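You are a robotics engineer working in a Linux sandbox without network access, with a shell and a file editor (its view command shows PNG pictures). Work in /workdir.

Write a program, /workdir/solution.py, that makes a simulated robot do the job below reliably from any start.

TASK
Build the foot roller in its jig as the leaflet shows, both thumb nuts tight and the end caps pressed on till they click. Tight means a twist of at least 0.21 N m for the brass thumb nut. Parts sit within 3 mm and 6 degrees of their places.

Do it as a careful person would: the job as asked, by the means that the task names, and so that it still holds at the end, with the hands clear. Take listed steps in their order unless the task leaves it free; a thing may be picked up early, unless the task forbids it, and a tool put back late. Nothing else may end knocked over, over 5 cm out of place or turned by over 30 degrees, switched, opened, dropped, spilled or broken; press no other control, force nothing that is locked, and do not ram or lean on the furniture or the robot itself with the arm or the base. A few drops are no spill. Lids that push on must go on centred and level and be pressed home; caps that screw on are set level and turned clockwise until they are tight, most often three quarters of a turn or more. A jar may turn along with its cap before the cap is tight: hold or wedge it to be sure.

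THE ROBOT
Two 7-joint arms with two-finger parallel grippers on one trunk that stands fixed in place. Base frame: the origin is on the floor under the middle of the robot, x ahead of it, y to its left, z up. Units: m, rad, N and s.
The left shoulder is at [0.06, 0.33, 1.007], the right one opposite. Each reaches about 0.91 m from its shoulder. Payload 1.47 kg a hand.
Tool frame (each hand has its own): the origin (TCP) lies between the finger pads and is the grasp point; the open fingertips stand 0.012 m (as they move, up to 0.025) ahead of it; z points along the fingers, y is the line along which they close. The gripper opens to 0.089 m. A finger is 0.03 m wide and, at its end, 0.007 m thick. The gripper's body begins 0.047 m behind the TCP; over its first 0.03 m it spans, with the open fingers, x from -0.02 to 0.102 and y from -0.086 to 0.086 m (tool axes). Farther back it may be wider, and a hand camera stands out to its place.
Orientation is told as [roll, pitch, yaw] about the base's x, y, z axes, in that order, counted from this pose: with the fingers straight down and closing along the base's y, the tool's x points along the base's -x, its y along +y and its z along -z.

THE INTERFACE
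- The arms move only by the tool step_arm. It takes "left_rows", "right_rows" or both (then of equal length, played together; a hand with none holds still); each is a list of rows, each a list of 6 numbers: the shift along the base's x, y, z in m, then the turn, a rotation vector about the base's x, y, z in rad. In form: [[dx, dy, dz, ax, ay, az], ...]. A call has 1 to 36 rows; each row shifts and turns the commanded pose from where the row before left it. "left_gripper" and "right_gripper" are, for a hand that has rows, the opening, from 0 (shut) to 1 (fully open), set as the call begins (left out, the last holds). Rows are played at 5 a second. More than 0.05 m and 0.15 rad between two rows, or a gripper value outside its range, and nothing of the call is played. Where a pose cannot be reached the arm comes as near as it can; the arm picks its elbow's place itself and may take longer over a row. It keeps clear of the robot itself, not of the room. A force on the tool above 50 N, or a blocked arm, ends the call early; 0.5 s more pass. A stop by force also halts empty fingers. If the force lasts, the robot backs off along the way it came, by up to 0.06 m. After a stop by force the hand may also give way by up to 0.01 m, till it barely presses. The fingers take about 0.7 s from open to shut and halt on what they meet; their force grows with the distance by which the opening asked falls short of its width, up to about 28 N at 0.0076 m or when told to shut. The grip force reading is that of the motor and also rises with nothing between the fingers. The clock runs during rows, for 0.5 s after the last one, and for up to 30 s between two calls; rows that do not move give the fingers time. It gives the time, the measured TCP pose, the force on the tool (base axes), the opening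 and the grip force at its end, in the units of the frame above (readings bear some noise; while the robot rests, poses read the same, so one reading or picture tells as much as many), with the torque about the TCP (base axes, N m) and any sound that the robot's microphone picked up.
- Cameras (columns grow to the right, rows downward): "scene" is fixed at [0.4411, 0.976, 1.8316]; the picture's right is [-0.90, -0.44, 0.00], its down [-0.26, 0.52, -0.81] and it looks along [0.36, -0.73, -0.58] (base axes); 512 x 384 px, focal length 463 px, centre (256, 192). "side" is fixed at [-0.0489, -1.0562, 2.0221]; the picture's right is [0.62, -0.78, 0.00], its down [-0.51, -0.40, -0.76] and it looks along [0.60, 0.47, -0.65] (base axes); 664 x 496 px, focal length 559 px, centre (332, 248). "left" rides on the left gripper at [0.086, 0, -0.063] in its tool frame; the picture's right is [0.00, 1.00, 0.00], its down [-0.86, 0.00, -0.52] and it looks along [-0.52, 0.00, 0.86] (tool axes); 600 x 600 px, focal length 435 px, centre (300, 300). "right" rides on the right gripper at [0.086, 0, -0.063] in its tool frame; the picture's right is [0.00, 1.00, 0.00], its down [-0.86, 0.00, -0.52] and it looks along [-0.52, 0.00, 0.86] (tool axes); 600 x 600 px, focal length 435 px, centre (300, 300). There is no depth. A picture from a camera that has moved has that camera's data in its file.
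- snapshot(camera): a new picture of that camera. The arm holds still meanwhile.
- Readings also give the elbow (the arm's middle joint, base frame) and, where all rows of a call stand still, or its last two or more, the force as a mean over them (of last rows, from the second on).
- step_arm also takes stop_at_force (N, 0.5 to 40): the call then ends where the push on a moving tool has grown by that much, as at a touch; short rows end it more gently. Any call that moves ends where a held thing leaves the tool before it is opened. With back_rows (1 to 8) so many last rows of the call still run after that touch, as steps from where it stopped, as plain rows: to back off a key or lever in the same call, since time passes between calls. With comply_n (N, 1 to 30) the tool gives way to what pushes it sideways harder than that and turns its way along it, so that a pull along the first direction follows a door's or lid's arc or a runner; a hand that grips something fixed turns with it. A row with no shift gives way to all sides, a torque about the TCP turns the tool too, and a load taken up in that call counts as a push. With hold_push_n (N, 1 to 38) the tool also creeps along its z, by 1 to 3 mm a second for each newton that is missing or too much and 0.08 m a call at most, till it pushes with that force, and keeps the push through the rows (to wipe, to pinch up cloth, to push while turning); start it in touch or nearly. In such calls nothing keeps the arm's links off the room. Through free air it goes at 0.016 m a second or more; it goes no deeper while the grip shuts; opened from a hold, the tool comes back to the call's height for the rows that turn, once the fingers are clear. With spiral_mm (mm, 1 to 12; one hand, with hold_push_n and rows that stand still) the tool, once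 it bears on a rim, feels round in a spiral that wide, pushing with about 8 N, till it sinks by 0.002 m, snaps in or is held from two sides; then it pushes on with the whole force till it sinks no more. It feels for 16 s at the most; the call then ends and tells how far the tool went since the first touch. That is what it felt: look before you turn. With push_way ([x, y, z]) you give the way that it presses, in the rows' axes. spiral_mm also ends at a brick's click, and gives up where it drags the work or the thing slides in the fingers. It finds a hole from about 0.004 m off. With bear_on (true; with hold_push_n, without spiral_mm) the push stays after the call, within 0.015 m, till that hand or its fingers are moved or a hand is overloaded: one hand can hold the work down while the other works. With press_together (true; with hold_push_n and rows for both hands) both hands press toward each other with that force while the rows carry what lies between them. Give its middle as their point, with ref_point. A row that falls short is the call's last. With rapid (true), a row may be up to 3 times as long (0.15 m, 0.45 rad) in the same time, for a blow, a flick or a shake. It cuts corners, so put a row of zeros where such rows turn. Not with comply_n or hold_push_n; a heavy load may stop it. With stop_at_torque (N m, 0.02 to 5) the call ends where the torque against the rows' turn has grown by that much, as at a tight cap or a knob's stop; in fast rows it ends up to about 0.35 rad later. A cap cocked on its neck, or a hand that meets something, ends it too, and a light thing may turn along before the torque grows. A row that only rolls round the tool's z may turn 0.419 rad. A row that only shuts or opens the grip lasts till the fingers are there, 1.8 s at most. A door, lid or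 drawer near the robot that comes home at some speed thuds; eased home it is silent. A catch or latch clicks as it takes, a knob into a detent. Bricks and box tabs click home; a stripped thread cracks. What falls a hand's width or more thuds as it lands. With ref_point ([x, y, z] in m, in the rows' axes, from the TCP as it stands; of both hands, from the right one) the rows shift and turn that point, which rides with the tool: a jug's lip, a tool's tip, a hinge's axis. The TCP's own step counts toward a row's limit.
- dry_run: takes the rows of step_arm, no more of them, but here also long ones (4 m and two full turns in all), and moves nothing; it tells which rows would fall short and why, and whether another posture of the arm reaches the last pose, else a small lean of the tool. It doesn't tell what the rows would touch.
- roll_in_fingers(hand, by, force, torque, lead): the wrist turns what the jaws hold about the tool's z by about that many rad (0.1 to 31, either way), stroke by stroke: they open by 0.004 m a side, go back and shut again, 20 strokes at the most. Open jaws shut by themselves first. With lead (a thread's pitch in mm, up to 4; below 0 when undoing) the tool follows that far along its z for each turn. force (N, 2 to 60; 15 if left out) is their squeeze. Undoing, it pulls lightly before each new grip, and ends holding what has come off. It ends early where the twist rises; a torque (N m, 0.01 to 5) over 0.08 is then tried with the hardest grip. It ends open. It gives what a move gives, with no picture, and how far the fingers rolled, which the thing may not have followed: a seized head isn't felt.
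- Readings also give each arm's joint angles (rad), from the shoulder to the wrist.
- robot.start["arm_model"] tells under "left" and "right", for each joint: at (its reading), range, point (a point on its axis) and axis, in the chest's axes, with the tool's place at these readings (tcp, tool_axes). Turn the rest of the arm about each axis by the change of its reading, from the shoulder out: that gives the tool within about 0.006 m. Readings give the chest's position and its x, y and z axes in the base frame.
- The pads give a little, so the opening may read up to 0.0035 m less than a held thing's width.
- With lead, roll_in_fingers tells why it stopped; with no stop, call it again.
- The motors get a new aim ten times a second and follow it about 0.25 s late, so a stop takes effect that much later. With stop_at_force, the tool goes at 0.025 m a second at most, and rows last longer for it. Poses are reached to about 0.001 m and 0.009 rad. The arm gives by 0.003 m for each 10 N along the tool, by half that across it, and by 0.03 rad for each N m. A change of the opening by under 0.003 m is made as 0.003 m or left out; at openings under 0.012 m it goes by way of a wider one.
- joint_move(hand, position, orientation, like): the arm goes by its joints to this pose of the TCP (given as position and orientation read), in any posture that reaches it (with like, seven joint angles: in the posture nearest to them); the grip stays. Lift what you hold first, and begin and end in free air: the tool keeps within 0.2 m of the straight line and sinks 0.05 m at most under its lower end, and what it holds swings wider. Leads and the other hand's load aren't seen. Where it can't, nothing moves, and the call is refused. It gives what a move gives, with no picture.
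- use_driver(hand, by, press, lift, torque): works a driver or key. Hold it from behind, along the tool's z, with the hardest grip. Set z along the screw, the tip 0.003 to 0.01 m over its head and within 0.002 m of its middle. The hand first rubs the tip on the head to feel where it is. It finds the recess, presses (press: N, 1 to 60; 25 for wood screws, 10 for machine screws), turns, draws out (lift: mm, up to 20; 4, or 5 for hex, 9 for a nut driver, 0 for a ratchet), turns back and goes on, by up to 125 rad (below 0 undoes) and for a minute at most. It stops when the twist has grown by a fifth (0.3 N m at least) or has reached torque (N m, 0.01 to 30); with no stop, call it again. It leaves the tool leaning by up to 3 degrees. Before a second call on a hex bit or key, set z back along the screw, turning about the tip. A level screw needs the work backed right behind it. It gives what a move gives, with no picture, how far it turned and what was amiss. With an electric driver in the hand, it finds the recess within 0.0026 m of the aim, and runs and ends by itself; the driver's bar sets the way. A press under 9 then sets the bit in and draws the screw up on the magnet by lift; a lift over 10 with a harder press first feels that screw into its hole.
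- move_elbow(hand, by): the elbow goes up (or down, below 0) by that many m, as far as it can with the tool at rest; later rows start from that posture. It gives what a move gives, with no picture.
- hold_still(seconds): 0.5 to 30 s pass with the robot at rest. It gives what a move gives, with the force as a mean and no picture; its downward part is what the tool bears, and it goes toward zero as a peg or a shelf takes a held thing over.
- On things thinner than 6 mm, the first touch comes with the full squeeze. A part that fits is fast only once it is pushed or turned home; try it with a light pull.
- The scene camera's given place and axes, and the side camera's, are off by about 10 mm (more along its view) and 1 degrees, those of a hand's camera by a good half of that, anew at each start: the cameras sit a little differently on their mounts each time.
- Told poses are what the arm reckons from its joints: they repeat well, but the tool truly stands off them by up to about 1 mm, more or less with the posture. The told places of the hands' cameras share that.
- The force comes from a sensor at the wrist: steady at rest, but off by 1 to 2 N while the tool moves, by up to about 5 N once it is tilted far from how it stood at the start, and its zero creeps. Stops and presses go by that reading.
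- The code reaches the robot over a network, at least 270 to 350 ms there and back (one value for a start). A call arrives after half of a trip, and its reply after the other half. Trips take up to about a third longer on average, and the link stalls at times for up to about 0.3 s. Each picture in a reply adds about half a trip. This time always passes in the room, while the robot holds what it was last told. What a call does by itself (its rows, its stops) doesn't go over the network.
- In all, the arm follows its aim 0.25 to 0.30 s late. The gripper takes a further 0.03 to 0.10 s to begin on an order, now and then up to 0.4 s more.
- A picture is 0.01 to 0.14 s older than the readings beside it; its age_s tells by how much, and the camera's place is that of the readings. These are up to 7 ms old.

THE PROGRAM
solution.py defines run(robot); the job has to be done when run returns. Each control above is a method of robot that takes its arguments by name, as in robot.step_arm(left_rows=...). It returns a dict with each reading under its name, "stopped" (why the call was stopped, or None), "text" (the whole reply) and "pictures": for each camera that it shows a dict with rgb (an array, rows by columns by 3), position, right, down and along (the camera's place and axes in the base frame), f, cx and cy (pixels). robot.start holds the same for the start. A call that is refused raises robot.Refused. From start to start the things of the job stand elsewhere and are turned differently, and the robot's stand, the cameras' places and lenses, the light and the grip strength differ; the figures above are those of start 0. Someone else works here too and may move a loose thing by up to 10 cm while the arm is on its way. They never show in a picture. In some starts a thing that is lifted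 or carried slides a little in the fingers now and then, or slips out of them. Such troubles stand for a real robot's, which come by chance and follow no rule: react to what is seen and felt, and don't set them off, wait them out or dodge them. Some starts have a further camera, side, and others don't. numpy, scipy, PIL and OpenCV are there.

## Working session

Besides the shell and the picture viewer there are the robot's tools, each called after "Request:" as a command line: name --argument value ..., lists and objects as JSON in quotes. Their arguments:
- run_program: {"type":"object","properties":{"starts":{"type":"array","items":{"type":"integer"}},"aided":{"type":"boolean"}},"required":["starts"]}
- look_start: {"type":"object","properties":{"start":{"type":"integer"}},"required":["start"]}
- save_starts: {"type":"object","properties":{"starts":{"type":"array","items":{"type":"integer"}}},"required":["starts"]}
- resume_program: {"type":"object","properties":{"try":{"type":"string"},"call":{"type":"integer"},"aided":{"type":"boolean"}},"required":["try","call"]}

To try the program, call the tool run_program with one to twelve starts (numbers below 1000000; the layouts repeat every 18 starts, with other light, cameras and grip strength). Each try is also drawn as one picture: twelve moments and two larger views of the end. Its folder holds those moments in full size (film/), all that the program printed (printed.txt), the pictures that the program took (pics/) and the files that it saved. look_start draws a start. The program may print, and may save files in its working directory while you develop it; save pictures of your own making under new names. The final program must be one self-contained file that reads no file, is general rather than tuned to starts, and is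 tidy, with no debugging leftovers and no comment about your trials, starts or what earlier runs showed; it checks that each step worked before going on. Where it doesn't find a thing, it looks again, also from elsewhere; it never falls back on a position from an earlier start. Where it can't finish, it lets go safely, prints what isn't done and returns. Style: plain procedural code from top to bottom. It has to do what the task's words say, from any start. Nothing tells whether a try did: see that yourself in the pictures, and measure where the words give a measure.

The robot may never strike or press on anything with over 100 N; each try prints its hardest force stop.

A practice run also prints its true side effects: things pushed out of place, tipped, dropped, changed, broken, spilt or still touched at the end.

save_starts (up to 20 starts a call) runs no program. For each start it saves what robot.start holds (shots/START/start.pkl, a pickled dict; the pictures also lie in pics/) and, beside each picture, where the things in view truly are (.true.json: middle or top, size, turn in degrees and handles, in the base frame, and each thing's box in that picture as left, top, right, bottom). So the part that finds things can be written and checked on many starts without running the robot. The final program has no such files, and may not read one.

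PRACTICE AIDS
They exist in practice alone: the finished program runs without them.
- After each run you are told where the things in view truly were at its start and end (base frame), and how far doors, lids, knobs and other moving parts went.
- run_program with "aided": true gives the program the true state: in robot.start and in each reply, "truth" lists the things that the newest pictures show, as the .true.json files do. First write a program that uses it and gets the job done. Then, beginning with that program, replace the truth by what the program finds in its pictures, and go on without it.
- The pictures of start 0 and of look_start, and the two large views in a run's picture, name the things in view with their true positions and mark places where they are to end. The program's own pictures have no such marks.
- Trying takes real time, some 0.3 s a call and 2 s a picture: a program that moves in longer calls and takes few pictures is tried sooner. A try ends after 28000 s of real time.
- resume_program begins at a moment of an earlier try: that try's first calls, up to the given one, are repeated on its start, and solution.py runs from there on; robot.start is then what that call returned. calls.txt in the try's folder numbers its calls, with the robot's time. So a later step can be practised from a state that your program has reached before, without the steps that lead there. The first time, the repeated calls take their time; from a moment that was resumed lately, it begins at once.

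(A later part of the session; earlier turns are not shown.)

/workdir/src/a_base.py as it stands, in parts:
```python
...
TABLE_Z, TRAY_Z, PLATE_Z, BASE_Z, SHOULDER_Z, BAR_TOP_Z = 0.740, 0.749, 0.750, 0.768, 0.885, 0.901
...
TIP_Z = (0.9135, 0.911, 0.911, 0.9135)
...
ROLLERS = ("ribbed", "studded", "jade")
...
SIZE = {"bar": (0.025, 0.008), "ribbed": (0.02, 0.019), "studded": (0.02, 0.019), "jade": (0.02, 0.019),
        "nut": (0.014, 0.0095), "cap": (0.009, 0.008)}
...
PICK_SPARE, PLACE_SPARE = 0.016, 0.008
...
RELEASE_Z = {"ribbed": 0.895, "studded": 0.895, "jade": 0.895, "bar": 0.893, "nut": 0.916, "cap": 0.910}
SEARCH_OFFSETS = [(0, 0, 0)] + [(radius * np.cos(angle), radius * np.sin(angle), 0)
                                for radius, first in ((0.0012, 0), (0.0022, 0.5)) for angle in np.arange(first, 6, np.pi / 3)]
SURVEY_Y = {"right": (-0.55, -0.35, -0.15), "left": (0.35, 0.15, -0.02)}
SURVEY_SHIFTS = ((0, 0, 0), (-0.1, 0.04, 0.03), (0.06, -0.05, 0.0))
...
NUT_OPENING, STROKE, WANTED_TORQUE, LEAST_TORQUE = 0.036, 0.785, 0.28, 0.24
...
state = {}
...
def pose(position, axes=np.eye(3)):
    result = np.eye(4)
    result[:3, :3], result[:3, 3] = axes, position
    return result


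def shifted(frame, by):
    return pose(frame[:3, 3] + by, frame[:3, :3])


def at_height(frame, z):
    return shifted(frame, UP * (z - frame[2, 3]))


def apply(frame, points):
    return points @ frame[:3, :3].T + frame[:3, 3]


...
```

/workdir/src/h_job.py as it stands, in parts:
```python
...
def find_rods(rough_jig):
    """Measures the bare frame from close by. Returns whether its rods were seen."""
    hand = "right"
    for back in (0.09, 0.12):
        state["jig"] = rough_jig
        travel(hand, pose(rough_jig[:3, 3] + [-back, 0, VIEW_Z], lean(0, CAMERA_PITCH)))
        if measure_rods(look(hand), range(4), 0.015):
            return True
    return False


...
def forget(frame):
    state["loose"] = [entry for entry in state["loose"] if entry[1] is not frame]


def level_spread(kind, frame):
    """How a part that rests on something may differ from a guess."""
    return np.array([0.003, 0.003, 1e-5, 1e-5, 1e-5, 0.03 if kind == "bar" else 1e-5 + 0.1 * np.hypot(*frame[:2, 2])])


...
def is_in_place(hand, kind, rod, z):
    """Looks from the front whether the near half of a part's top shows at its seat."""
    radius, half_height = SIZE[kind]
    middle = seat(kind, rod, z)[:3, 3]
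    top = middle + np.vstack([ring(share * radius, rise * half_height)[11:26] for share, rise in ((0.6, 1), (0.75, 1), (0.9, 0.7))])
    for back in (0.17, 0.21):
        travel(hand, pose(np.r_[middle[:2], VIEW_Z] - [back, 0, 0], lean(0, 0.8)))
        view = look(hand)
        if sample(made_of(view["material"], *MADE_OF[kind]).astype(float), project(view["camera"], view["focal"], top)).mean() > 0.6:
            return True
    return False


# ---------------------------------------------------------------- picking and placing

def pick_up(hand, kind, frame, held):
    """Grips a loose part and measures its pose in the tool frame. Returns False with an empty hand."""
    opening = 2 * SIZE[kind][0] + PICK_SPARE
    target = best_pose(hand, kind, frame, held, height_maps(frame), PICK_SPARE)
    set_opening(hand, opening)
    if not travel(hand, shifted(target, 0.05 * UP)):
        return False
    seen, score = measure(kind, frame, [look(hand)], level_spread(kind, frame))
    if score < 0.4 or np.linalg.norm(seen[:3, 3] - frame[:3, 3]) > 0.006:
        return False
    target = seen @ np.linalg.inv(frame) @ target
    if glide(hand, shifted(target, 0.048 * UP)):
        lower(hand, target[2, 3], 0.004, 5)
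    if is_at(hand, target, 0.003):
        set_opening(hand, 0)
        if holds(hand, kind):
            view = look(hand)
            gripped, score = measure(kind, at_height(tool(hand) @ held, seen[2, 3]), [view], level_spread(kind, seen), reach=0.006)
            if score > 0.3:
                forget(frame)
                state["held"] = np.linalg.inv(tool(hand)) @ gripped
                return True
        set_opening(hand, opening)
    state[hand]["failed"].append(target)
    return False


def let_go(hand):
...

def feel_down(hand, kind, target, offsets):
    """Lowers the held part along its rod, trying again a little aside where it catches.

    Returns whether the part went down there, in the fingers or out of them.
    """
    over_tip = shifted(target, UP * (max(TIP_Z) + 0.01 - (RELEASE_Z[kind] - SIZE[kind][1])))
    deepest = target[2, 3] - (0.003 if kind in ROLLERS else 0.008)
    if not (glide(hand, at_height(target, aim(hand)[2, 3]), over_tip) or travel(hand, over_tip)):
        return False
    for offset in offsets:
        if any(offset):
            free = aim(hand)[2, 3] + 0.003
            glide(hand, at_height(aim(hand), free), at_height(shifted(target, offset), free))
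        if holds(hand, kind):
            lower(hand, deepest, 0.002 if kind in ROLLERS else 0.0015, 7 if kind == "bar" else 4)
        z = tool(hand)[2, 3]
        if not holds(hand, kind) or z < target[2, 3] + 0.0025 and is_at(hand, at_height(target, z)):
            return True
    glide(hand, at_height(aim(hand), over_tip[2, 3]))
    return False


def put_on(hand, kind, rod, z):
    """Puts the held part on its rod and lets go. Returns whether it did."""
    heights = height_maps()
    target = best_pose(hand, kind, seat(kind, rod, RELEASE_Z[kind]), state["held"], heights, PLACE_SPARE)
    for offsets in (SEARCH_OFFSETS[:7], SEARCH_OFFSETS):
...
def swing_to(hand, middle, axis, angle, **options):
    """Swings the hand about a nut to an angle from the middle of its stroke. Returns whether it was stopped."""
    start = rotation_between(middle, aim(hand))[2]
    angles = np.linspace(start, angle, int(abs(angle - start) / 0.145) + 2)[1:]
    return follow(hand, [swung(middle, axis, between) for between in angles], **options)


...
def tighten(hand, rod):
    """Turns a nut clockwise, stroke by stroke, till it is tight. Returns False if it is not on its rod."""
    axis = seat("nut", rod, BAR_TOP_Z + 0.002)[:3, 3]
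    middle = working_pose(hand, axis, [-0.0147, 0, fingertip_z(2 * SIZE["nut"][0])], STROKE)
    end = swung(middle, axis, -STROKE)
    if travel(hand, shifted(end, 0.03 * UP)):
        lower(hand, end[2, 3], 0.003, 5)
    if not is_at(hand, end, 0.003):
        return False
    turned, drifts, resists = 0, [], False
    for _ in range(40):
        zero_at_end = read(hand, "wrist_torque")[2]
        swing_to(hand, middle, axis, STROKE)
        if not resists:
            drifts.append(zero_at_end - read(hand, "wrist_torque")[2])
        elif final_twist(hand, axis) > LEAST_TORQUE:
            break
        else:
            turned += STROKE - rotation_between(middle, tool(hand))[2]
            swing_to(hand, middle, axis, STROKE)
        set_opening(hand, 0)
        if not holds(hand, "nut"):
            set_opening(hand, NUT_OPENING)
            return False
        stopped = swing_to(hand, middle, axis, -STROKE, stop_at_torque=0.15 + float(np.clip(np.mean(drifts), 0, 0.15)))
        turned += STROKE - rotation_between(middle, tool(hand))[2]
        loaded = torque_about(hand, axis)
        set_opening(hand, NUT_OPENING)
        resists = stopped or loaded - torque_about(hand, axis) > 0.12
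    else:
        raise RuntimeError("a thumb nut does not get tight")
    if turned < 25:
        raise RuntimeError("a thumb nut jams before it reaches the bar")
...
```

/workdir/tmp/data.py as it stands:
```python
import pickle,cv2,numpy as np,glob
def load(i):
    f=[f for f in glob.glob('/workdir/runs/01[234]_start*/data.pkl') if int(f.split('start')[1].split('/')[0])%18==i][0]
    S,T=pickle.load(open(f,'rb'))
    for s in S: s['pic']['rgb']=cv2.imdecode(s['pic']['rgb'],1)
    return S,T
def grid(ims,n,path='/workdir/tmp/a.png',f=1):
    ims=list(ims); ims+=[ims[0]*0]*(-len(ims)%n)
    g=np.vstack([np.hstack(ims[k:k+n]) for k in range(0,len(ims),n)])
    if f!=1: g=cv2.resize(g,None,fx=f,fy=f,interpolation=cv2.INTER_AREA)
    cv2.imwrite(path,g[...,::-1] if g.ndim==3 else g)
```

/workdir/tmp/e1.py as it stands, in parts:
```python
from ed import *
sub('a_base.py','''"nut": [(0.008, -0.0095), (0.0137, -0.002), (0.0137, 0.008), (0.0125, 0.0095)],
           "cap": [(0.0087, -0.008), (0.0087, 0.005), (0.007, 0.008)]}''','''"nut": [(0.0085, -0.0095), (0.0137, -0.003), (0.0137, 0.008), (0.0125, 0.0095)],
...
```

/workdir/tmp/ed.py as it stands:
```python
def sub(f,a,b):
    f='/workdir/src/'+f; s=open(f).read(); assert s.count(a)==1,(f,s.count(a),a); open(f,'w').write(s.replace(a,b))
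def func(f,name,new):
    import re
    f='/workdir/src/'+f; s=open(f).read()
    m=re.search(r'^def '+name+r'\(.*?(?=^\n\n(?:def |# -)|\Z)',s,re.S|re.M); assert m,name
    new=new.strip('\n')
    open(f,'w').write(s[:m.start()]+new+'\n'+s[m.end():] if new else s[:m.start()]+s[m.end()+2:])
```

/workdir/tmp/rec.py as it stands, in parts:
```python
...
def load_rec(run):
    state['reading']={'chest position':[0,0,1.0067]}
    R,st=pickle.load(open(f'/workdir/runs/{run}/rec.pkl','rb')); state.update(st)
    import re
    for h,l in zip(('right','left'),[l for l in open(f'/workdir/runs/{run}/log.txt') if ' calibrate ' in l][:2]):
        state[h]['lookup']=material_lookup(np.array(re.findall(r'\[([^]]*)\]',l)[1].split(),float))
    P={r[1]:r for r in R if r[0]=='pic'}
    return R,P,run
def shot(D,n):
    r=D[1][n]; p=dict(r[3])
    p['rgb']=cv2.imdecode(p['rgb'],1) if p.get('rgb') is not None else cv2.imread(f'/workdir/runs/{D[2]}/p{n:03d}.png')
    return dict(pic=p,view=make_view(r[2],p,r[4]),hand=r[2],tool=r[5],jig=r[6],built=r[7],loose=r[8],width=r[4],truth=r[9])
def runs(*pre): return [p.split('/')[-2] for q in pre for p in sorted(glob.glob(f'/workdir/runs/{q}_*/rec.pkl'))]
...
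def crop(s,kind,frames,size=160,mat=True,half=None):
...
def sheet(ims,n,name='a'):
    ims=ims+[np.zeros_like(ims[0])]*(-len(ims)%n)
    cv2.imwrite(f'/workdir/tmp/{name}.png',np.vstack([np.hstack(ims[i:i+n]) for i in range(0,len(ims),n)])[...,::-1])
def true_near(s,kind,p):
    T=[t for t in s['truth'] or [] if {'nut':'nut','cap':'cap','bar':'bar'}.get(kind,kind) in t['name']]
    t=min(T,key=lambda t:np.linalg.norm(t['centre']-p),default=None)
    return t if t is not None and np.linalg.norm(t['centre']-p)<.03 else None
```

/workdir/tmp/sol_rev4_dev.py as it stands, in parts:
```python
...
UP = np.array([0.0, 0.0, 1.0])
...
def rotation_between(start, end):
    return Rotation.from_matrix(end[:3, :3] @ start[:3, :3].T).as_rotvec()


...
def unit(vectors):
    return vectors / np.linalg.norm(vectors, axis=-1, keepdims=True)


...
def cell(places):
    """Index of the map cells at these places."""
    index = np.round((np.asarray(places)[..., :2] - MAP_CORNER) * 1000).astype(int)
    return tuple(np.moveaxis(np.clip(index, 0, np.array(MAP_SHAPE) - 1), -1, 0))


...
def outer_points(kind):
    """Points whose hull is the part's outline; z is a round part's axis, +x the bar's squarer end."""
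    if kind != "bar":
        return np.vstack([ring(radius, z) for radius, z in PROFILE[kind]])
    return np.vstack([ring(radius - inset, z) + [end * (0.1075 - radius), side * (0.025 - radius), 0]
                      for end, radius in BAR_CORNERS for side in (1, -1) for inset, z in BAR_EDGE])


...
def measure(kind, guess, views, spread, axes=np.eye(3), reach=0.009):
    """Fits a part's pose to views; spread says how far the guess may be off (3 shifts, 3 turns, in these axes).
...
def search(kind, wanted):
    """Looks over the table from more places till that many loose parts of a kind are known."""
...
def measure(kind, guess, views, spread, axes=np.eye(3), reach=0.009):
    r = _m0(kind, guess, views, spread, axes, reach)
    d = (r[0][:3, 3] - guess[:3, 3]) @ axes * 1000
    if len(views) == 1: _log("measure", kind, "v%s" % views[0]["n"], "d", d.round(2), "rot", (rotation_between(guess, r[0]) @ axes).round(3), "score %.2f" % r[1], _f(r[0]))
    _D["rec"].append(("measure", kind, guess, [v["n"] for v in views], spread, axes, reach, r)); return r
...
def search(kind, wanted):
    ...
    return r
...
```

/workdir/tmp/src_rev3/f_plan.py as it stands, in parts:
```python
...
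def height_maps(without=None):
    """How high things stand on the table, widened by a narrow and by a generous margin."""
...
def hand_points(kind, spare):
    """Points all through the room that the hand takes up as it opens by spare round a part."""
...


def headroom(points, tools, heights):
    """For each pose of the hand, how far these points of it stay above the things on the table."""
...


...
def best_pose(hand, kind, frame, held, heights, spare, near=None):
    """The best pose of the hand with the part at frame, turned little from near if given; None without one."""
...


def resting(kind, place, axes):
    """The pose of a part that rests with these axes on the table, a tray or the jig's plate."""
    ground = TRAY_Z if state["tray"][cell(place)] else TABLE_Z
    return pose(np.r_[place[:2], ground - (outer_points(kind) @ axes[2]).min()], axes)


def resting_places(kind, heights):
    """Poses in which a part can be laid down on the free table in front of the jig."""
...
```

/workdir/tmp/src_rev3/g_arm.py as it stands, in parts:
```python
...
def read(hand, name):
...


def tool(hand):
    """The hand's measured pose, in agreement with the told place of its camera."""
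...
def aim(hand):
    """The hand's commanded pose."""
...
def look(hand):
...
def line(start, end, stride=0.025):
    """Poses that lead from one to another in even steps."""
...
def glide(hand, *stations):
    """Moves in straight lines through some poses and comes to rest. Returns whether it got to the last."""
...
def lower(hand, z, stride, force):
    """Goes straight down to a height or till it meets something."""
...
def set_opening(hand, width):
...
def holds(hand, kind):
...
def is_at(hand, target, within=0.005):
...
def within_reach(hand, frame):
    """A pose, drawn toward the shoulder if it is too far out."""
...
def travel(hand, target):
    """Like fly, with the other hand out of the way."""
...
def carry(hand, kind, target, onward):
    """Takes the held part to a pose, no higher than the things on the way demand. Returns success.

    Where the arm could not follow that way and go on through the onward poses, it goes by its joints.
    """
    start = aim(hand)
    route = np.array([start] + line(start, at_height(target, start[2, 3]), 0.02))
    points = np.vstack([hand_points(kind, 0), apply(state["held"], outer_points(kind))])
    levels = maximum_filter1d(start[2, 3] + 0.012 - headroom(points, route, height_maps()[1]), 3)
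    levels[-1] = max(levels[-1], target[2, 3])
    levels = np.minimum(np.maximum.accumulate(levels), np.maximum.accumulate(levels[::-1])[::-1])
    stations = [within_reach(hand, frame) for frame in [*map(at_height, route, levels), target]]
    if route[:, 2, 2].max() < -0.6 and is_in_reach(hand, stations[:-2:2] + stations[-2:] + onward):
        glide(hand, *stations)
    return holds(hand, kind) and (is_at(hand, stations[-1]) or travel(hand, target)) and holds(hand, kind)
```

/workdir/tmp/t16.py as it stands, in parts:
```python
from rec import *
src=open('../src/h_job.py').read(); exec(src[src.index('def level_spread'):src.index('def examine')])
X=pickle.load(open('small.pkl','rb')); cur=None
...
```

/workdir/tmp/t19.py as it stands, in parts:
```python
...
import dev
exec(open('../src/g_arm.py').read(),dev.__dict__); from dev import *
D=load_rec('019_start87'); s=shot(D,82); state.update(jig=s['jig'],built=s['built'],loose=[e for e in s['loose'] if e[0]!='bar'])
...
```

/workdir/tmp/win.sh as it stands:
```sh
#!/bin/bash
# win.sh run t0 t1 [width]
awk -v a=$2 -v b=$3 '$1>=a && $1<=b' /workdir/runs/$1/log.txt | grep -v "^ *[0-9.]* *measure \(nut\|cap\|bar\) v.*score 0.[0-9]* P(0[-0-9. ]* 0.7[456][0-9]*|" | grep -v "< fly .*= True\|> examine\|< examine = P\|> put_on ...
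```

```bash
cd /workdir && tmp/win.sh 019_start75 374 480 200 | grep -v "STOP: force" | head -24; echo -----; tmp/win.sh 019_start73 95 190 200 | grep -v "STOP: force" | head -24
```

```text
 374.3 < is_in_place = True
 374.3 > build_in jade 2 0.825
 374.3 < plan_move jade P(0.5330 0.1875 0.7680|z 0.00 0.00 1.00) = (right,P(-0.0083 0.0000 0.0175|z 0.52 -0.00 -0.85),None) 
 385.4 < fit_loose_part jade P(0.5330 0.1905 0.7680|z 0.00 0.00 1.00) = (P(0.5313 0.1931 0.7600|z -1.00 -0.01 -0.00),0.8778) 
 385.4 < plan_move jade P(0.5313 0.1931 0.7600|z -1.00 -0.01 -0.00) = (right,P(-0.0070 0.0000 0.0199|z 0.89 -0.00 -0.45),None) 
 394.0 measure jade v50 d [-1.53 0.55 -0. ] rot [-0. 0. 0.038] score 0.70 P(0.5298 0.1937 0.7600|z -1.00 -0.05 0.00)
 401.3 TRUE jade roller [0.531, 0.194, 0.759] tilt 83 in tool [-0.0076 0.0001 0.0212]
 401.3 measure jade v51 d [-1.11 0.24 0. ] rot [-0. 0. 0.183] score 0.63 P(0.5287 0.1941 0.7600|z -0.97 -0.23 0.00)
 401.3 < pick_up = True
 404.8 !! REFUSED joint_move it found no way there; nothing moved
 404.8 !! dry_run right hand would fall short: row 1 (row 1: joint 7 at its end (1 is at the shoulder); short by 0.161 m and 1.274 rad; another posture of the arm reaches the last pose)
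 404.8 !! REFUSED joint_move it found no way there; nothing moved
 404.8 < fly right P(0.5866 -0.1501 0.9723|z 0.88 -0.15 -0.45) = False 
 404.8 < carry right jade = False 
 404.8 < inspect = False
 404.8 > lay_down right jade P(0.5313 0.1931 0.7600|z -1.00 -0.01 -0.00)
 414.5 < lay_down = None
 414.5 < plan_move jade P(0.5320 0.1934 0.7598|z -1.00 -0.02 -0.00) = (right,P(-0.0070 0.0000 0.0199|z 0.89 -0.00 -0.45),None) 
 423.4 < fit_loose_part jade P(0.5352 0.1889 0.7680|z 0.00 0.00 1.00) = (P(0.5339 0.1918 0.7600|z -0.98 0.19 0.00),0.8774) 
 423.4 < plan_move jade P(0.5339 0.1918 0.7600|z -0.98 0.19 0.00) = (right,P(-0.0077 0.0000 0.0188|z 0.81 -0.00 -0.58),None) 
 431.1 measure jade v54 d [-1.3 1.48 -0.01] rot [0. 0. 0.034] score 0.65 P(0.5326 0.1933 0.7600|z -0.99 0.15 0.00)
 438.2 TRUE jade roller [0.535, 0.193, 0.759] tilt 83 in tool [-0.0093 0.0003 0.0205]
 438.2 measure jade v55 d [-0.52 0.08 -0.03] rot [ 0. 0. -0.042] score 0.59 P(0.5321 0.1932 0.7600|z -0.98 0.20 -0.00)
 438.2 < pick_up = True
-----
 95.7 < is_in_place = True
 95.7 > build_in studded 1 0.787
 95.7 < plan_move studded P(0.6800 -0.3990 0.7680|z 0.00 0.00 1.00) = (right,P(-0.0083 0.0000 0.0175|z 0.52 -0.00 -0.85),None) 
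 101.4 < fit_loose_part studded P(0.6792 -0.3988 0.7680|z 0.00 0.00 1.00) = (P(0.6791 -0.3995 0.7680|z -0.00 0.00 1.00),0.8661) 
 101.4 < plan_move studded P(0.6791 -0.3995 0.7680|z -0.00 0.00 1.00) = (right,P(-0.0083 0.0000 0.0175|z 0.52 -0.00 -0.85),None) 
 109.2 measure studded v15 d [-1.22 0.62 -0. ] rot [-0. 0. -0.] score 0.80 P(0.6779 -0.3989 0.7680|z 0.00 0.00 1.00)
 116.5 TRUE studded roller [0.678, -0.399, 0.768] tilt 0 in tool [-0.0082 0.0004 0.0168]
 116.5 measure studded v16 d [-0.33 0.04 0. ] rot [-0. 0. 0.] score 0.78 P(0.6781 -0.3989 0.7680|z -0.00 -0.00 1.00)
 116.5 < pick_up = True
 123.0 TRUE studded roller [0.694, -0.24, 0.94] tilt 2 in tool [-0.0089 -0. 0.0314]
 123.0 < measure_rods {v17} (0,1,2,3) = True P(0.7309 -0.2005 0.0014|z 0.00 0.00 1.00) 1.5702 
 123.0 measure studded v17 d [ 0. -0. 0.] rot [0. 0. 0.] score 0.17 P(0.6908 -0.2461 0.9528|z 0.00 -0.00 1.00)
 123.0 measure studded v17 d [ 19.45 0. -17.29] rot [ 0. -0.009 0. ] score 0.39 P(0.6946 -0.2396 0.9777|z 0.01 0.01 1.00)
 123.0 < inspect = False
 123.0 > lay_down right studded P(0.6791 -0.3995 0.7680|z -0.00 0.00 1.00)
 131.8 < lay_down = None
 131.8 < plan_move studded P(0.6792 -0.3999 0.7810|z 0.00 -0.00 1.00) = (right,P(-0.0083 0.0000 0.0175|z 0.52 -0.00 -0.85),None) 
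 140.6 < fit_loose_part studded P(0.6865 -0.3990 0.7680|z 0.00 0.00 1.00) = (P(0.6871 -0.3999 0.7680|z -0.00 -0.00 1.00),0.8904) 
 140.6 < plan_move studded P(0.6871 -0.3999 0.7680|z -0.00 -0.00 1.00) = (right,P(-0.0083 0.0000 0.0175|z 0.52 -0.00 -0.85),None) 
 149.4 measure studded v20 d [-1.65 -0.08 -0. ] rot [0. 0. 0.] score 0.80 P(0.6855 -0.4000 0.7680|z 0.00 -0.00 1.00)
 156.0 TRUE studded roller [0.686, -0.399, 0.768] tilt 0 in tool [-0.0081 -0.0008 0.0174]
 156.0 measure studded v21 d [-0.17 -0.08 0. ] rot [0. 0. 0.] score 0.81 P(0.6853 -0.3998 0.7680|z -0.00 0.00 1.00)
 156.0 < pick_up = True
 162.1 TRUE studded roller [0.69, -0.244, 0.953] tilt 0 in tool [-0.0071 -0.0014 0.0177]
```

```bash
cd /workdir/tmp && cat > t23.py <<'EOF'
# feel_down stats: z - target at each stop
import re,glob,sys,collections
S=collections.defaultdict(list)
for f in sorted(glob.glob('/workdir/runs/%s_*/log.txt'%sys.argv[1])):
    cur=None
    for l in open(f):
        m=re.search(r'> feel_down \w+ (\w+) P\(\S+ \S+ ([0-9.]+)\|',l)
        if m: cur=(m[1],float(m[2]),[]); continue
        if cur and 'STOP' in l:
            m=re.search(r'step_ \d+ +(\S+) (\S+) (\S+) e',l)
            if m: cur[2].append(round((float(m[3])-cur[1])*1000))
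        if cur and '< feel_down' in l:
            S[cur[0]].append(' '.join(map(str,cur[2]))+('' if 'True' in l else ' F')); cur=None
for k,v in S.items(): print(k,collections.Counter(x if len(x)<24 else x[:20]+'..'+x[-2:] for x in v).most_common())
EOF
python t23.py 019; cat ed.py; cat build.sh
```

```text
ribbed [('', 35), ('5 6 6 6', 2), (' F', 2), ('6 6 7 6', 1), ('6 6 8 7 6', 1), ('6 6 6 6 5', 1), ('6 6 6', 1), ('6 6 6 5', 1), ('6 7 7 6', 1), ('6 7 7', 1), ('7 8 7', 1), ('8 8 7', 1), ('6 7 5', 1), ('5 6 0', 1), ('35 34 8 8 9 9 9 F', 1)]
studded [('', 39), ('5 7 6', 3), ('5 6 6 5', 3), ('5 6 6 6', 2), ('5 7 7 6', 2), ('6 6 6 5', 2), ('7 7 9 8 7', 1), ('5 6 7 5', 1), ('6 7 6', 1), ('6 6 7 6 5 4 5 F', 1), ('6 6 7 5', 1), ('5 7 6 6', 1), ('6 6 6 6', 1), ('7 8 7 7', 1), ('6 8 8', 1), ('6 7 7', 1), ('7 6', 1), ('6 6', 1), ('6 6 5', 1), ('10 12 11 10 10 10 11 F', 1), ('10 12 10 10 10 10 11.. F', 1), ('31 28 7 7 7 7 7 F', 1), ('7 7 7 7 7 7 7 7 9 9 .. F', 1), ('36 36 36 35 34 34 36 F', 1), ('34 36 34 32 11 11 11.. F', 1), ('39 39 39 38 38 39 40 F', 1), ('39 39 39 38 38 39 39.. F', 1), ('5 7 10 11 5 5 7 F', 1), ('10 11 11 11 6 6 8 11.. F', 1), ('9 8 7 4 5 6 7 F', 1), ('6 8 3 4 6 6 8 3 3 3 .. F', 1), ('11', 1), ('32 33 33 32 32 32 33 F', 1), ('32 33 33 32 31 32 32.. F', 1), ('37 37 37 37 36 36 37 F', 1), ('38 38 38 37 36 36 38.. F', 1), ('10 11 12 11', 1), ('4 6 5 5', 1), ('6 6 7 7', 1), ('7 7', 1), ('5 6 7 6', 1), ('6 8 7 6', 1), ('6 7 8 6', 1), ('7', 1)]
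jade [('', 15), ('6 7 6 6 5', 1), ('8 10 8', 1), ('10 11 10 9', 1), ('6 7 6', 1), ('6 6', 1), ('10 10', 1), ('5 7 5', 1), ('6 7 6 6', 1), ('34 34 34 33 10 9 11 F', 1), ('11 11 12 11 10 10 13.. F', 1), ('32 9 10 11 12 11 9 F', 1), ('11 8 11 10 11 10 7 8.. F', 1), ('7 7 7', 1)]
bar [('-1', 6), ('0', 3), ('1', 1), ('', 1)]
nut [('0', 10), ('1', 4), ('3 3 0', 1), ('3 5 5 3 0', 1), ('4 5 5 3 -1', 1), ('2', 1), ('5 6 6 5 0', 1), ('', 1), ('4 6 6 0', 1)]
cap [('0', 8), ('6 7 6 0', 1), ('7 7 7 1', 1), ('6 7 7 7 0', 1), ('7 8 8 7 1', 1), ('6 7 7 0', 1), ('-1', 1), ('5 7 7 0', 1), ('1', 1), ('38', 1), ('6 8 7 1', 1), ('5 6 5 0', 1)]
def sub(f,a,b):
    f='/workdir/src/'+f; s=open(f).read(); assert s.count(a)==1,(f,s.count(a),a); open(f,'w').write(s.replace(a,b))
def func(f,name,new):
    import re
    f='/workdir/src/'+f; s=open(f).read()
    m=re.search(r'^def '+name+r'\(.*?(?=^\n\n(?:def |# -)|\Z)',s,re.S|re.M); assert m,name
    new=new.strip('\n')
    open(f,'w').write(s[:m.start()]+new+'\n'+s[m.end():] if new else s[:m.start()]+s[m.end()+2:])
#!/bin/bash
cd /workdir; cat src/[a-h]_*.py > solution.py; [ "$1" = dev ] && cat src/z_dev.py >> solution.py; python -m py_compile solution.py && rm -rf __pycache__ && wc -l solution.py
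```

```bash
cd /workdir/tmp && cat > t24.py <<'EOF'
# at which offset does feel_down succeed, by hand
import re,glob,sys,collections
S=collections.defaultdict(collections.Counter); B=collections.defaultdict(collections.Counter)
for f in sorted(sum((glob.glob('/workdir/runs/%s_*/log.txt'%a) for a in sys.argv[1:]),[])):
    cur=None
    for l in open(f):
        m=re.search(r'> feel_down (\w+) (\w+) P\(\S+ \S+ ([0-9.]+)\|',l)
        if m: cur=(m[1],m[2],float(m[3]),[]); continue
        if cur and 'STOP' in l:
            m=re.search(r'step_ \d+ +(\S+) (\S+) (\S+) e',l)
            if m and float(m[3])-cur[2]>.0025: cur[3].append(1)
        if cur and '< feel_down' in l:
            if 'True' in l: S[cur[0],cur[1] if cur[1] in('nut','cap','bar') else 'roller'][len(cur[3])]+=1; B[f[14:25]][cur[0][0]+str(len(cur[3]))]+=1
            cur=None
for k,v in sorted(S.items()): print(k,sorted(v.items()))
for k,v in sorted(B.items()): print(k,sorted(v.items()))
EOF
python t24.py 019 016
```

```text
('left', 'nut') [(0, 4), (3, 1)]
('left', 'roller') [(0, 92), (1, 4), (2, 9), (3, 14), (4, 1), (9, 1)]
('right', 'bar') [(0, 17), (1, 1), (3, 1)]
('right', 'cap') [(0, 17), (1, 1), (3, 6), (4, 4), (10, 1)]
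('right', 'nut') [(0, 18), (2, 1), (3, 3), (4, 5), (5, 1)]
('right', 'roller') [(0, 77), (3, 19), (4, 42), (5, 16), (9, 1)]
016_start55 [('l0', 2), ('r0', 9), ('r3', 2), ('r4', 3), ('r9', 1)]
016_start57 [('l0', 3), ('r0', 7), ('r3', 3), ('r4', 3), ('r5', 1)]
016_start58 [('l0', 7), ('r0', 3), ('r3', 2)]
016_start59 [('l0', 7), ('l3', 1), ('r0', 4), ('r3', 1), ('r4', 1)]
016_start60 [('l0', 5), ('l3', 3), ('l9', 1), ('r0', 3), ('r10', 1), ('r4', 2), ('r5', 2)]
016_start62 [('l0', 1), ('r0', 2), ('r5', 1)]
016_start64 [('l0', 6), ('l1', 1), ('l3', 2), ('r0', 4)]
016_start65 [('l0', 1), ('r0', 5), ('r1', 1), ('r3', 1), ('r4', 2), ('r5', 4)]
016_start68 [('l0', 4), ('r0', 2), ('r4', 1)]
016_start69 [('l0', 4), ('l3', 3), ('r0', 3), ('r3', 3), ('r4', 3), ('r5', 1)]
016_start70 [('l0', 5), ('l1', 1), ('l2', 1), ('r0', 1), ('r4', 3), ('r5', 2)]
016_start71 [('l0', 5), ('l2', 2), ('r0', 6), ('r4', 2), ('r5', 2)]
019_start72 [('l0', 1), ('r0', 7), ('r2', 1), ('r3', 3), ('r4', 2), ('r5', 3)]
019_start73 [('l0', 2), ('r0', 5), ('r3', 3), ('r4', 6), ('r5', 1)]
019_start74 [('l0', 8), ('r0', 3), ('r4', 6)]
019_start75 [('l0', 2), ('l4', 1), ('r0', 12), ('r3', 1), ('r4', 1)]
019_start76 [('l0', 5), ('l2', 1), ('l3', 1), ('r0', 8), ('r3', 2)]
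019_start77 [('l0', 5), ('l2', 3), ('r0', 6), ('r3', 2), ('r4', 1)]
019_start80 [('l0', 2), ('l3', 1), ('r0', 10), ('r3', 1), ('r4', 3)]
019_start82 [('l0', 8), ('l1', 1), ('r0', 8)]
019_start83 [('l0', 1), ('r0', 13), ('r1', 1), ('r3', 1)]
019_start86 [('l0', 5), ('l3', 1), ('r0', 2), ('r4', 4)]
019_start87 [('l0', 3), ('l2', 2), ('l3', 2), ('r0', 2), ('r4', 5)]
019_start88 [('l0', 4), ('l1', 1), ('l3', 1), ('r0', 4), ('r3', 4), ('r4', 3)]
```

```bash
cd /workdir/tmp && cat > t25.py <<'EOF'
# post-grip measure without rotation
from rec import *
import collections
E=collections.defaultdict(list)
for run in runs('019','016'):
    R,P,_=D=load_rec(run)
    for r in R:
        if r[0]=='measure' and r[6]==0.006:
            kind,guess=r[1],r[2]; s=shot(D,r[3][0]); t=true_near(s,kind,guess[:3,3])
            if t is None: continue
            F,sc=measure(kind,guess,[s['view']],np.array([.003,.003,1e-5,1e-5,1e-5,1e-5]),reach=.006)
            ax=s['tool'][:3,:3]; h=unit(np.cross(UP,ax[:,1])); err=lambda G:np.array([(G[:3,3]-t['centre'])@h,(G[:3,3]-t['centre'])@ax[:,1]])*1000
            lying=abs(guess[2,2])<.9
            E[kind,lying].append(np.r_[err(guess),err(F),err(r[7][0]),sc,rotation_between(guess,r[7][0])[2]])
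            if lying and len(sys.argv)>1: print(run,r[3],kind,E[kind,lying][-1].round(2))
for k,v in sorted(E.items()):
    v=np.array(v); print(k,len(v),'mean',v.mean(0).round(1)[:6],'sd',v.std(0).round(1)[:6],'score',v[:,6].min().round(2),v[:,6].mean().round(2),'rot',np.abs(v[:,7]).max().round(3))
EOF
python t25.py 1 2>&1 | tail -62
```

```text
019_start74 [100] nut [-0.49 -0.24 -2.5   0.   -2.52  0.02  0.71 -0.11]
019_start75 [51] jade [ 1.17 -0.11  1.84 -0.19  2.26  0.19  0.6   0.18]
019_start75 [55] jade [ 2.37 -0.28  2.89 -0.21  2.89 -0.28  0.58 -0.04]
019_start80 [64] studded [ 0.05  1.14  0.23  1.23  0.18  1.3   0.63 -0.  ]
019_start80 [68] studded [-1.03  1.14  4.8   3.68 -0.08  0.72  0.45 -0.2 ]
019_start80 [74] studded [-0.62  0.22 -5.81  0.12 -4.57  2.43  0.4   0.29]
019_start80 [80] studded [-1.41  0.24 -2.01  0.32 -1.7  -0.38  0.55  0.1 ]
019_start80 [84] studded [ 0.72 -0.25  0.09 -2.01  0.6  -1.39  0.3  -0.24]
019_start80 [90] studded [ 1.24  0.03  3.11 -2.12  2.98 -3.57  0.35 -0.43]
019_start80 [96] studded [-0.63  0.6  -0.93  0.63 -0.88  0.8   0.63  0.01]
019_start80 [102] studded [-1.53 -0.16  3.25 -3.12  2.57 -1.13  0.46  0.14]
019_start80 [108] studded [-0.05  0.17 -3.47 -0.48 -4.11 -2.5   0.38 -0.21]
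019_start80 [114] studded [-0.11  0.01  4.22 -2.63  3.74 -1.08  0.44  0.1 ]
019_start82 [40] jade [-0.75  0.07 -0.18  0.28 -0.19  0.28  0.71 -0.  ]
019_start82 [44] jade [ 0.75  0.17  2.64  0.11  2.41 -0.23  0.68 -0.16]
019_start82 [50] jade [-0.21  0.66  0.64  0.45  0.47  0.05  0.52 -0.17]
019_start86 [70] studded [-0.46 -0.29 -4.82  0.33 -3.66 -2.6   0.29 -0.34]
019_start86 [76] studded [ 0.57 -0.98 -3.97 -0.09  1.69 -2.21  0.33 -0.27]
019_start86 [82] studded [ 0.52 -0.77  4.19 -2.74  3.45 -1.88  0.48  0.01]
019_start88 [65] studded [-1.39 -0.29 -1.35  0.31 -1.32  0.49  0.78  0.01]
016_start57 [49] jade [-0.15  0.49 -0.72 -0.06 -0.72 -0.06  0.5   0.  ]
016_start59 [98] nut [ 4.49  0.47  4.11  0.62  4.28  0.51  0.56 -0.  ]
016_start59 [104] nut [ 4.09  0.39  4.64  0.44  4.82  0.51  0.61 -0.  ]
016_start59 [110] nut [ 4.15  0.12  2.92  0.36  3.1   0.21  0.56 -0.  ]
016_start59 [127] nut [ 3.81  0.66  3.75  0.64  3.7   0.44  0.59 -0.  ]
016_start60 [63] studded [ 2.29  0.56  9.92  2.51 10.8   2.2   0.5  -0.  ]
016_start60 [101] nut [-2.14 -0.19 -2.81  0.14 -2.82  0.17  0.84 -0.  ]
016_start60 [141] cap [-0.26 -0.13 -1.98  0.27 -8.94 -0.59  0.43  0.  ]
016_start60 [152] cap [-0.64 -0.06 -0.77  0.   -9.25 -0.09  0.48  0.  ]
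016_start62 [55] studded [-0.75  0.26  0.03  0.29 -0.54  0.36  0.61 -0.  ]
016_start62 [59] studded [-0.84  0.27 -0.87  0.19 -1.14  0.3   0.76 -0.  ]
016_start64 [40] jade [-0.18  1.35 -0.62  1.17 -0.62  1.17  0.71  0.  ]
016_start70 [66] studded [-1.18  0.51 -0.57  0.56 -1.12  0.37  0.56 -0.  ]
016_start71 [70] studded [ 3.09  0.11  1.3  -0.25  3.5   0.52  0.45  0.  ]
('bar', np.False_) 24 mean [-0.   0.3  0.1  0.3  0.1  0.3] sd [0.7 0.4 0.6 0.4 0.6 0.4] score 0.65 0.88 rot 0.004
('cap', np.False_) 17 mean [0.4 0.1 0.1 0.2 0.1 0.1] sd [0.5 0.4 0.6 0.4 0.6 0.4] score 0.52 0.89 rot 0.0
('cap', np.True_) 2 mean [-0.5 -0.1 -1.4  0.1 -9.1 -0.3] sd [0.2 0.  0.6 0.1 0.2 0.2] score 0.43 0.45 rot 0.0
('jade', np.False_) 44 mean [-1.   0.8 -1.1  0.8 -1.1  0.8] sd [0.7 0.6 0.6 0.6 0.6 0.6] score 0.66 0.86 rot 0.0
('jade', np.True_) 7 mean [0.4 0.3 0.9 0.2 0.9 0.2] sd [1.  0.5 1.4 0.4 1.4 0.5] score 0.5 0.62 rot 0.183
('nut', np.False_) 37 mean [ 0.1  0.4 -0.   0.4 -0.   0.4] sd [0.8 0.5 0.6 0.5 0.6 0.5] score 0.82 0.91 rot 0.0
('nut', np.True_) 6 mean [2.3 0.2 1.7 0.4 1.8 0.3] sd [2.6 0.3 3.1 0.2 3.2 0.2] score 0.56 0.64 rot 0.109
('ribbed', np.False_) 95 mean [-0.7  0.6 -0.9  0.6 -0.9  0.6] sd [0.7 0.6 0.6 0.7 0.6 0.7] score 0.73 0.94 rot 0.017
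('studded', np.False_) 132 mean [-0.4  0.5 -0.5  0.5 -0.6  0.5] sd [0.7 0.6 0.6 0.7 0.6 0.7] score 0.5 0.77 rot 0.055
('studded', np.True_) 19 mean [-0.1  0.1  0.4 -0.2  0.5 -0.4] sd [1.2 0.5 3.8 1.7 3.5 1.6] score 0.29 0.49 rot 0.428
```

```bash
cd /workdir/tmp && cat > t26.py <<'EOF'
from rec import *
ims=[]
for run,n in (('019_start80',74),('019_start80',114),('019_start86',70),('019_start86',82)):
    R,P,_=D=load_rec(run)
    r=[r for r in R if r[0]=='measure' and r[6]==0.006 and r[3]==[n]][0]; s=shot(D,n)
    F,sc=measure(r[1],r[2],[s['view']],np.array([.003,.003,1e-5,1e-5,1e-5,1e-5]),reach=.006)
    ims.append(crop(s,r[1],[r[2],F],240))
sheet(ims,4)
EOF
python t26.py
```

```text
(no output)
```

View /workdir/tmp/a.png

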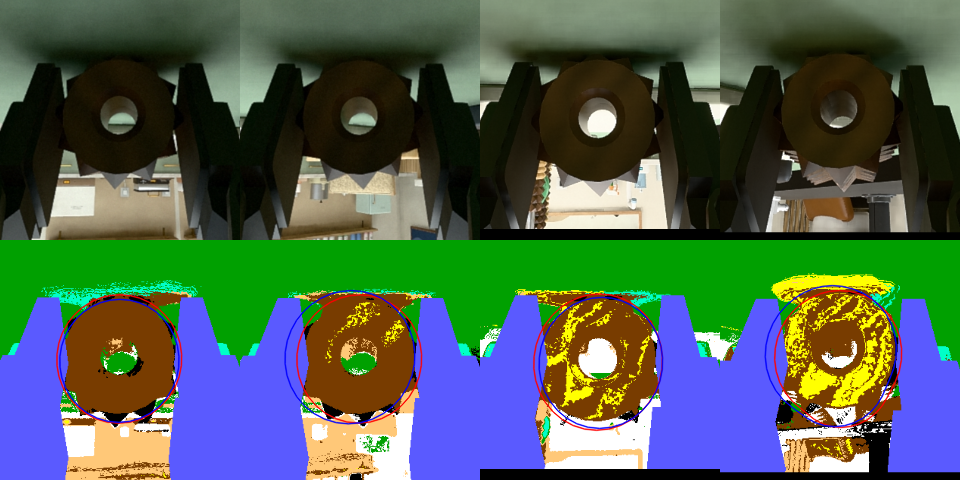

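```bash
cd /workdir/tmp && cp -r ../src src_rev4 && python - <<'EOF'
from ed import *
sub('a_base.py','''SEARCH_OFFSETS = [(0, 0, 0)] + [(radius * np.cos(angle), radius * np.sin(angle), 0)
                                for radius, first in ((0.0012, 0), (0.0022, 0.5)) for angle in np.arange(first, 6, np.pi / 3)]
''','''SEARCH_OFFSETS = [(0, 0, 0)] + [(radius * np.cos(angle), radius * np.sin(angle), 0) for radius, first in ((0.0012, 0), (0.0022, 30))
                                for angle in np.radians(np.add([180, 120, 240, 60, 300, 0], first))]
''')
sub('h_job.py','range(4), 0.015)','range(4), 0.022)')
sub('h_job.py','''            view = look(hand)
            gripped, score = measure(kind, at_height(tool(hand) @ held, seen[2, 3]), [view], level_spread(kind, seen), reach=0.006)
            if score > 0.3:
                forget(frame)
                state["held"] = np.linalg.inv(tool(hand)) @ gripped
                return True
''','''            is_standing = abs(seen[2, 2]) > 0.85
            views = [look(hand)] if is_standing else []
            gripped = at_height(tool(hand) @ held, seen[2, 3])
            if is_standing:
                gripped, _ = measure(kind, gripped, views, level_spread(kind, seen), reach=0.006)
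            forget(frame)
            state["held"] = np.linalg.inv(tool(hand)) @ gripped
            return True
''')
func('h_job.py','pick_up','''
def pick_up(hand, kind, frame, held):
    """Grips a loose part and notes its pose in the tool frame. Returns False with an empty hand."""
    opening = 2 * SIZE[kind][0] + PICK_SPARE
    target = best_pose(hand, kind, frame, held, height_maps(frame), PICK_SPARE)
    set_opening(hand, opening)
    if not travel(hand, shifted(target, 0.05 * UP)):
        return False
    seen, score = measure(kind, frame, [look(hand)], level_spread(kind, frame))
    if score < 0.4 or np.linalg.norm(seen[:3, 3] - frame[:3, 3]) > 0.006:
        return False
    target = seen @ np.linalg.inv(frame) @ target
    if glide(hand, shifted(target, 0.048 * UP)):
        lower(hand, target[2, 3], 0.004, 5)
    if is_at(hand, target, 0.003):
        set_opening(hand, 0)
        if holds(hand, kind):
            gripped = at_height(tool(hand) @ held, seen[2, 3])
            if abs(seen[2, 2]) > 0.85:  # A lying part shows end on, which tells little.
                gripped, _ = measure(kind, gripped, [look(hand)], level_spread(kind, seen), reach=0.006)
            forget(frame)
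            state["held"] = np.linalg.inv(tool(hand)) @ gripped
            return True
        set_opening(hand, opening)
    state[hand]["failed"].append(target)
    return False
''')
func('h_job.py','feel_down','''
def feel_down(hand, kind, target, offsets):
    """Lowers the held part along its rod, trying again a little aside where it catches.

    A roller that jams well on its rod is let loose for a moment, to straighten itself.
    Returns whether the part went down there, in the fingers or out of them.
    """
    over_tip = shifted(target, UP * (max(TIP_Z) + 0.01 - (RELEASE_Z[kind] - SIZE[kind][1])))
    deepest = target[2, 3] - (0.003 if kind in ROLLERS else 0.008)
    if not (glide(hand, at_height(target, aim(hand)[2, 3]), over_tip) or travel(hand, over_tip)):
        return False
    for offset in offsets:
        if any(offset):
            free = aim(hand)[2, 3] + 0.003
            glide(hand, at_height(aim(hand), free), at_height(shifted(target, offset), free))
        if holds(hand, kind):
            lower(hand, deepest, 0.002 if kind in ROLLERS else 0.0015, 7 if kind == "bar" else 4)
        short = tool(hand)[2, 3] - target[2, 3]
        if not holds(hand, kind) or -0.0065 < short < 0.0025 and is_at(hand, shifted(target, short * UP)):
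            return True
    if kind in ROLLERS and short < 0.018:
        for spare in (PLACE_SPARE, -PLACE_SPARE):
            set_opening(hand, 2 * SIZE[kind][0] + spare)
    glide(hand, at_height(aim(hand), over_tip[2, 3]))
    return not holds(hand, kind)
''')
sub('h_job.py','turned, drifts, resists = 0, [], False','turned, drifts, allowed, resists = 0, [], 0.15, False')
sub('h_job.py','''            turned += STROKE - rotation_between(middle, tool(hand))[2]
            swing_to(hand, middle, axis, STROKE)
''','''            allowed = min(allowed + 0.04, 0.27)
            turned += STROKE - rotation_between(middle, tool(hand))[2]
            swing_to(hand, middle, axis, STROKE)
''')
sub('h_job.py','stop_at_torque=0.15 + float','stop_at_torque=allowed + float')
sub('g_arm.py','''    points = np.vstack([hand_points(kind, 0), apply(state["held"], outer_points(kind))])
    levels = maximum_filter1d(start[2, 3] + 0.012 - headroom(points, route, height_maps()[1]), 3)
''','''    part = np.vstack([outer_points(kind) * [share, 1, 1] for share in np.linspace(0, 1, 7)])
    points = np.vstack([hand_points(kind, 0), apply(state["held"], part)])
    levels = maximum_filter1d(start[2, 3] + 0.02 - headroom(points, route, height_maps()[1]), 7)
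''')
func('f_plan.py','resting','''
def resting(kind, place, axes):
    """The pose of a part that rests with these axes on the table, a tray or the jig's plate."""
    outline = outer_points(kind) @ axes.T
    ground = TRAY_Z if state["tray"][cell(place[:2] + 0.5 * outline[:, :2])].any() else TABLE_Z
    return pose(np.r_[place[:2], ground - outline[:, 2].min()], axes)
''')
EOF
cat t19.py; ./build.sh dev; cat dev.py
```

```text
from rec import *
import dev
exec(open('../src/g_arm.py').read(),dev.__dict__); from dev import *
D=load_rec('019_start87'); s=shot(D,82); state.update(jig=s['jig'],built=s['built'],loose=[e for e in s['loose'] if e[0]!='bar'])
F=[r for r in D[0] if r[0]=='measure' and r[3]==[82]][0][7][0]; start=s['tool']; held=np.linalg.inv(start)@F; target=shot(D,83)['tool']; hand='right'; kind='bar'
route = np.array([start] + line(start, at_height(target, start[2, 3]), 0.02))
dense=np.stack(np.meshgrid(np.linspace(-.1075,.1075,30),np.linspace(-.025,.025,6),[-.008]),-1).reshape(-1,3)
points = np.vstack([hand_points(kind, 0), apply(held, outer_points(kind))]); H=height_maps()
levels = maximum_filter1d(start[2, 3] + 0.012 - headroom(points, route, H[1]), 3)
levels[-1] = max(levels[-1], target[2, 3])
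levels = np.minimum(np.maximum.accumulate(levels), np.maximum.accumulate(levels[::-1])[::-1])
st=np.array([within_reach(hand, frame) for frame in map(at_height, route, levels)])
for a,b,h in zip(route,st,headroom(apply(held,dense),st,H[0])): print(a[:2,3],b[:3,3],(b@held)[:2,0].round(2),'%.3f'%h)
1425 solution.py
import sys,time,glob; sys.path.insert(0,'/workdir/tmp')
from data import *
exec(''.join(open(f).read() for f in sorted(glob.glob('/workdir/src/[a-f]_*.py'))))
np.set_printoptions(precision=3,suppress=True,linewidth=200)
cal=pickle.load(open('/workdir/tmp/cal.pkl','rb'))
def kind_of(n): return next((k for k in SIZE if k in n),None) if 'board' not in n else None
def setup(i):
    S,T=load(i)
    for h in SIDE: state[h]=dict(mount=cal[i,h][0],lookup=material_lookup(cal[i,h][1]),failed=[])
    state.update(tray=np.zeros(MAP_SHAPE,np.uint8),built=[],loose=[],reading={'chest position':[0,0,1.0067]})
    state['table']=np.zeros(MAP_SHAPE,np.uint8); state['leaflet']=np.zeros(MAP_SHAPE,np.uint8)
    for s in S: s['view']=make_view(s['hand'],s['pic'],s['width'])
    return S,T
def draw(s,kind,P,txt='',N=200):
    v=s['view']; c=P[:3,3]; u=project(v['camera'],435,c); r=(SIZE[kind][0]*1.9 if kind!='bar' else .12)*435/np.linalg.norm(v['camera'][:3,3]-c)
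    k=2*r/N; im=cv2.warpAffine(s['pic']['rgb'],np.array([[k,0,u[0]-r],[0,k,u[1]-r]]),(N,N),flags=cv2.WARP_INVERSE_MAP|cv2.INTER_CUBIC)
    for f in (outline_points,hole_points):
        for q in (project(v['camera'],435,apply(P,f(kind,P,v)[0]))-u+r)/k: cv2.circle(im,(int(round(q[0])),int(round(q[1]))),0,(255,0,0),-1)
    cv2.putText(im,txt,(2,12),0,.45,(255,0,255),1); return im
def true_of(s):
    return min([t for t in s['truth'] if t['name']==s['tag'][1]] or [None],key=lambda t:t and np.linalg.norm(np.subtract(t['centre'],s['tag'][2])))
```

```bash
cd /workdir/tmp && cat > t19.py <<'EOF'
from rec import *
import dev
exec(open('../src/g_arm.py').read(),dev.__dict__); from dev import *
D=load_rec('019_start87'); s=shot(D,82); state.update(jig=s['jig'],built=s['built'],loose=[e for e in s['loose'] if e[0]!='bar'])
F=[r for r in D[0] if r[0]=='measure' and r[3]==[82]][0][7][0]; start=s['tool']; held=np.linalg.inv(start)@F; target=shot(D,83)['tool']; hand='right'; kind='bar'
route = np.array([start] + line(start, at_height(target, start[2, 3]), 0.02))
dense=np.stack(np.meshgrid(np.linspace(-.1075,.1075,30),np.linspace(-.025,.025,6),[-.008]),-1).reshape(-1,3)
part = np.vstack([outer_points(kind) * [share, 1, 1] for share in np.linspace(0, 1, 7)])
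points = np.vstack([hand_points(kind, 0), apply(held, part)]); H=height_maps()
levels = maximum_filter1d(start[2, 3] + 0.02 - headroom(points, route, H[1]), 7)
levels[-1] = max(levels[-1], target[2, 3])
levels = np.minimum(np.maximum.accumulate(levels), np.maximum.accumulate(levels[::-1])[::-1])
st=np.array([within_reach(hand, frame) for frame in map(at_height, route, levels)])
print(st[:,2,3].round(3)); print(headroom(apply(held,dense),st,H[0]).round(3))
D=load_rec('019_start86')
m=[r for r in D[0] if r[0]=='measure' and r[1]=='bar'][0]; print(m[2][:3,3], resting('bar',m[2][:3,3],m[2][:3,:3])[:3,3])
im=np.dstack([state['tray']*255,state['table']*120,state['leaflet']*255]).astype(np.uint8).copy(); 
for p in apply(m[2],outer_points('bar')): im[cell(p)]=(0,0,255)
cv2.imwrite('a.png',cv2.resize(im[::-1,::-1,::-1],None,fx=.6,fy=.6,interpolation=cv2.INTER_AREA))
EOF
python t19.py
```

```text
[0.799 0.799 0.799 0.799 0.799 0.799 0.799 0.815 0.817 0.84  0.84  0.84  0.84  0.931 0.963 0.963 0.963 0.963 0.963 0.963 0.963 0.963 0.963 0.963 0.963 0.992]
[0.02  0.02  0.02  0.02  0.02  0.02  0.02  0.036 0.038 0.061 0.043 0.043 0.043 0.134 0.165 0.165 0.165 0.049 0.02  0.02  0.02  0.02  0.023 0.023 0.052 0.194]
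[ 0.616 -0.461  0.748] [ 0.616 -0.461  0.757]
```

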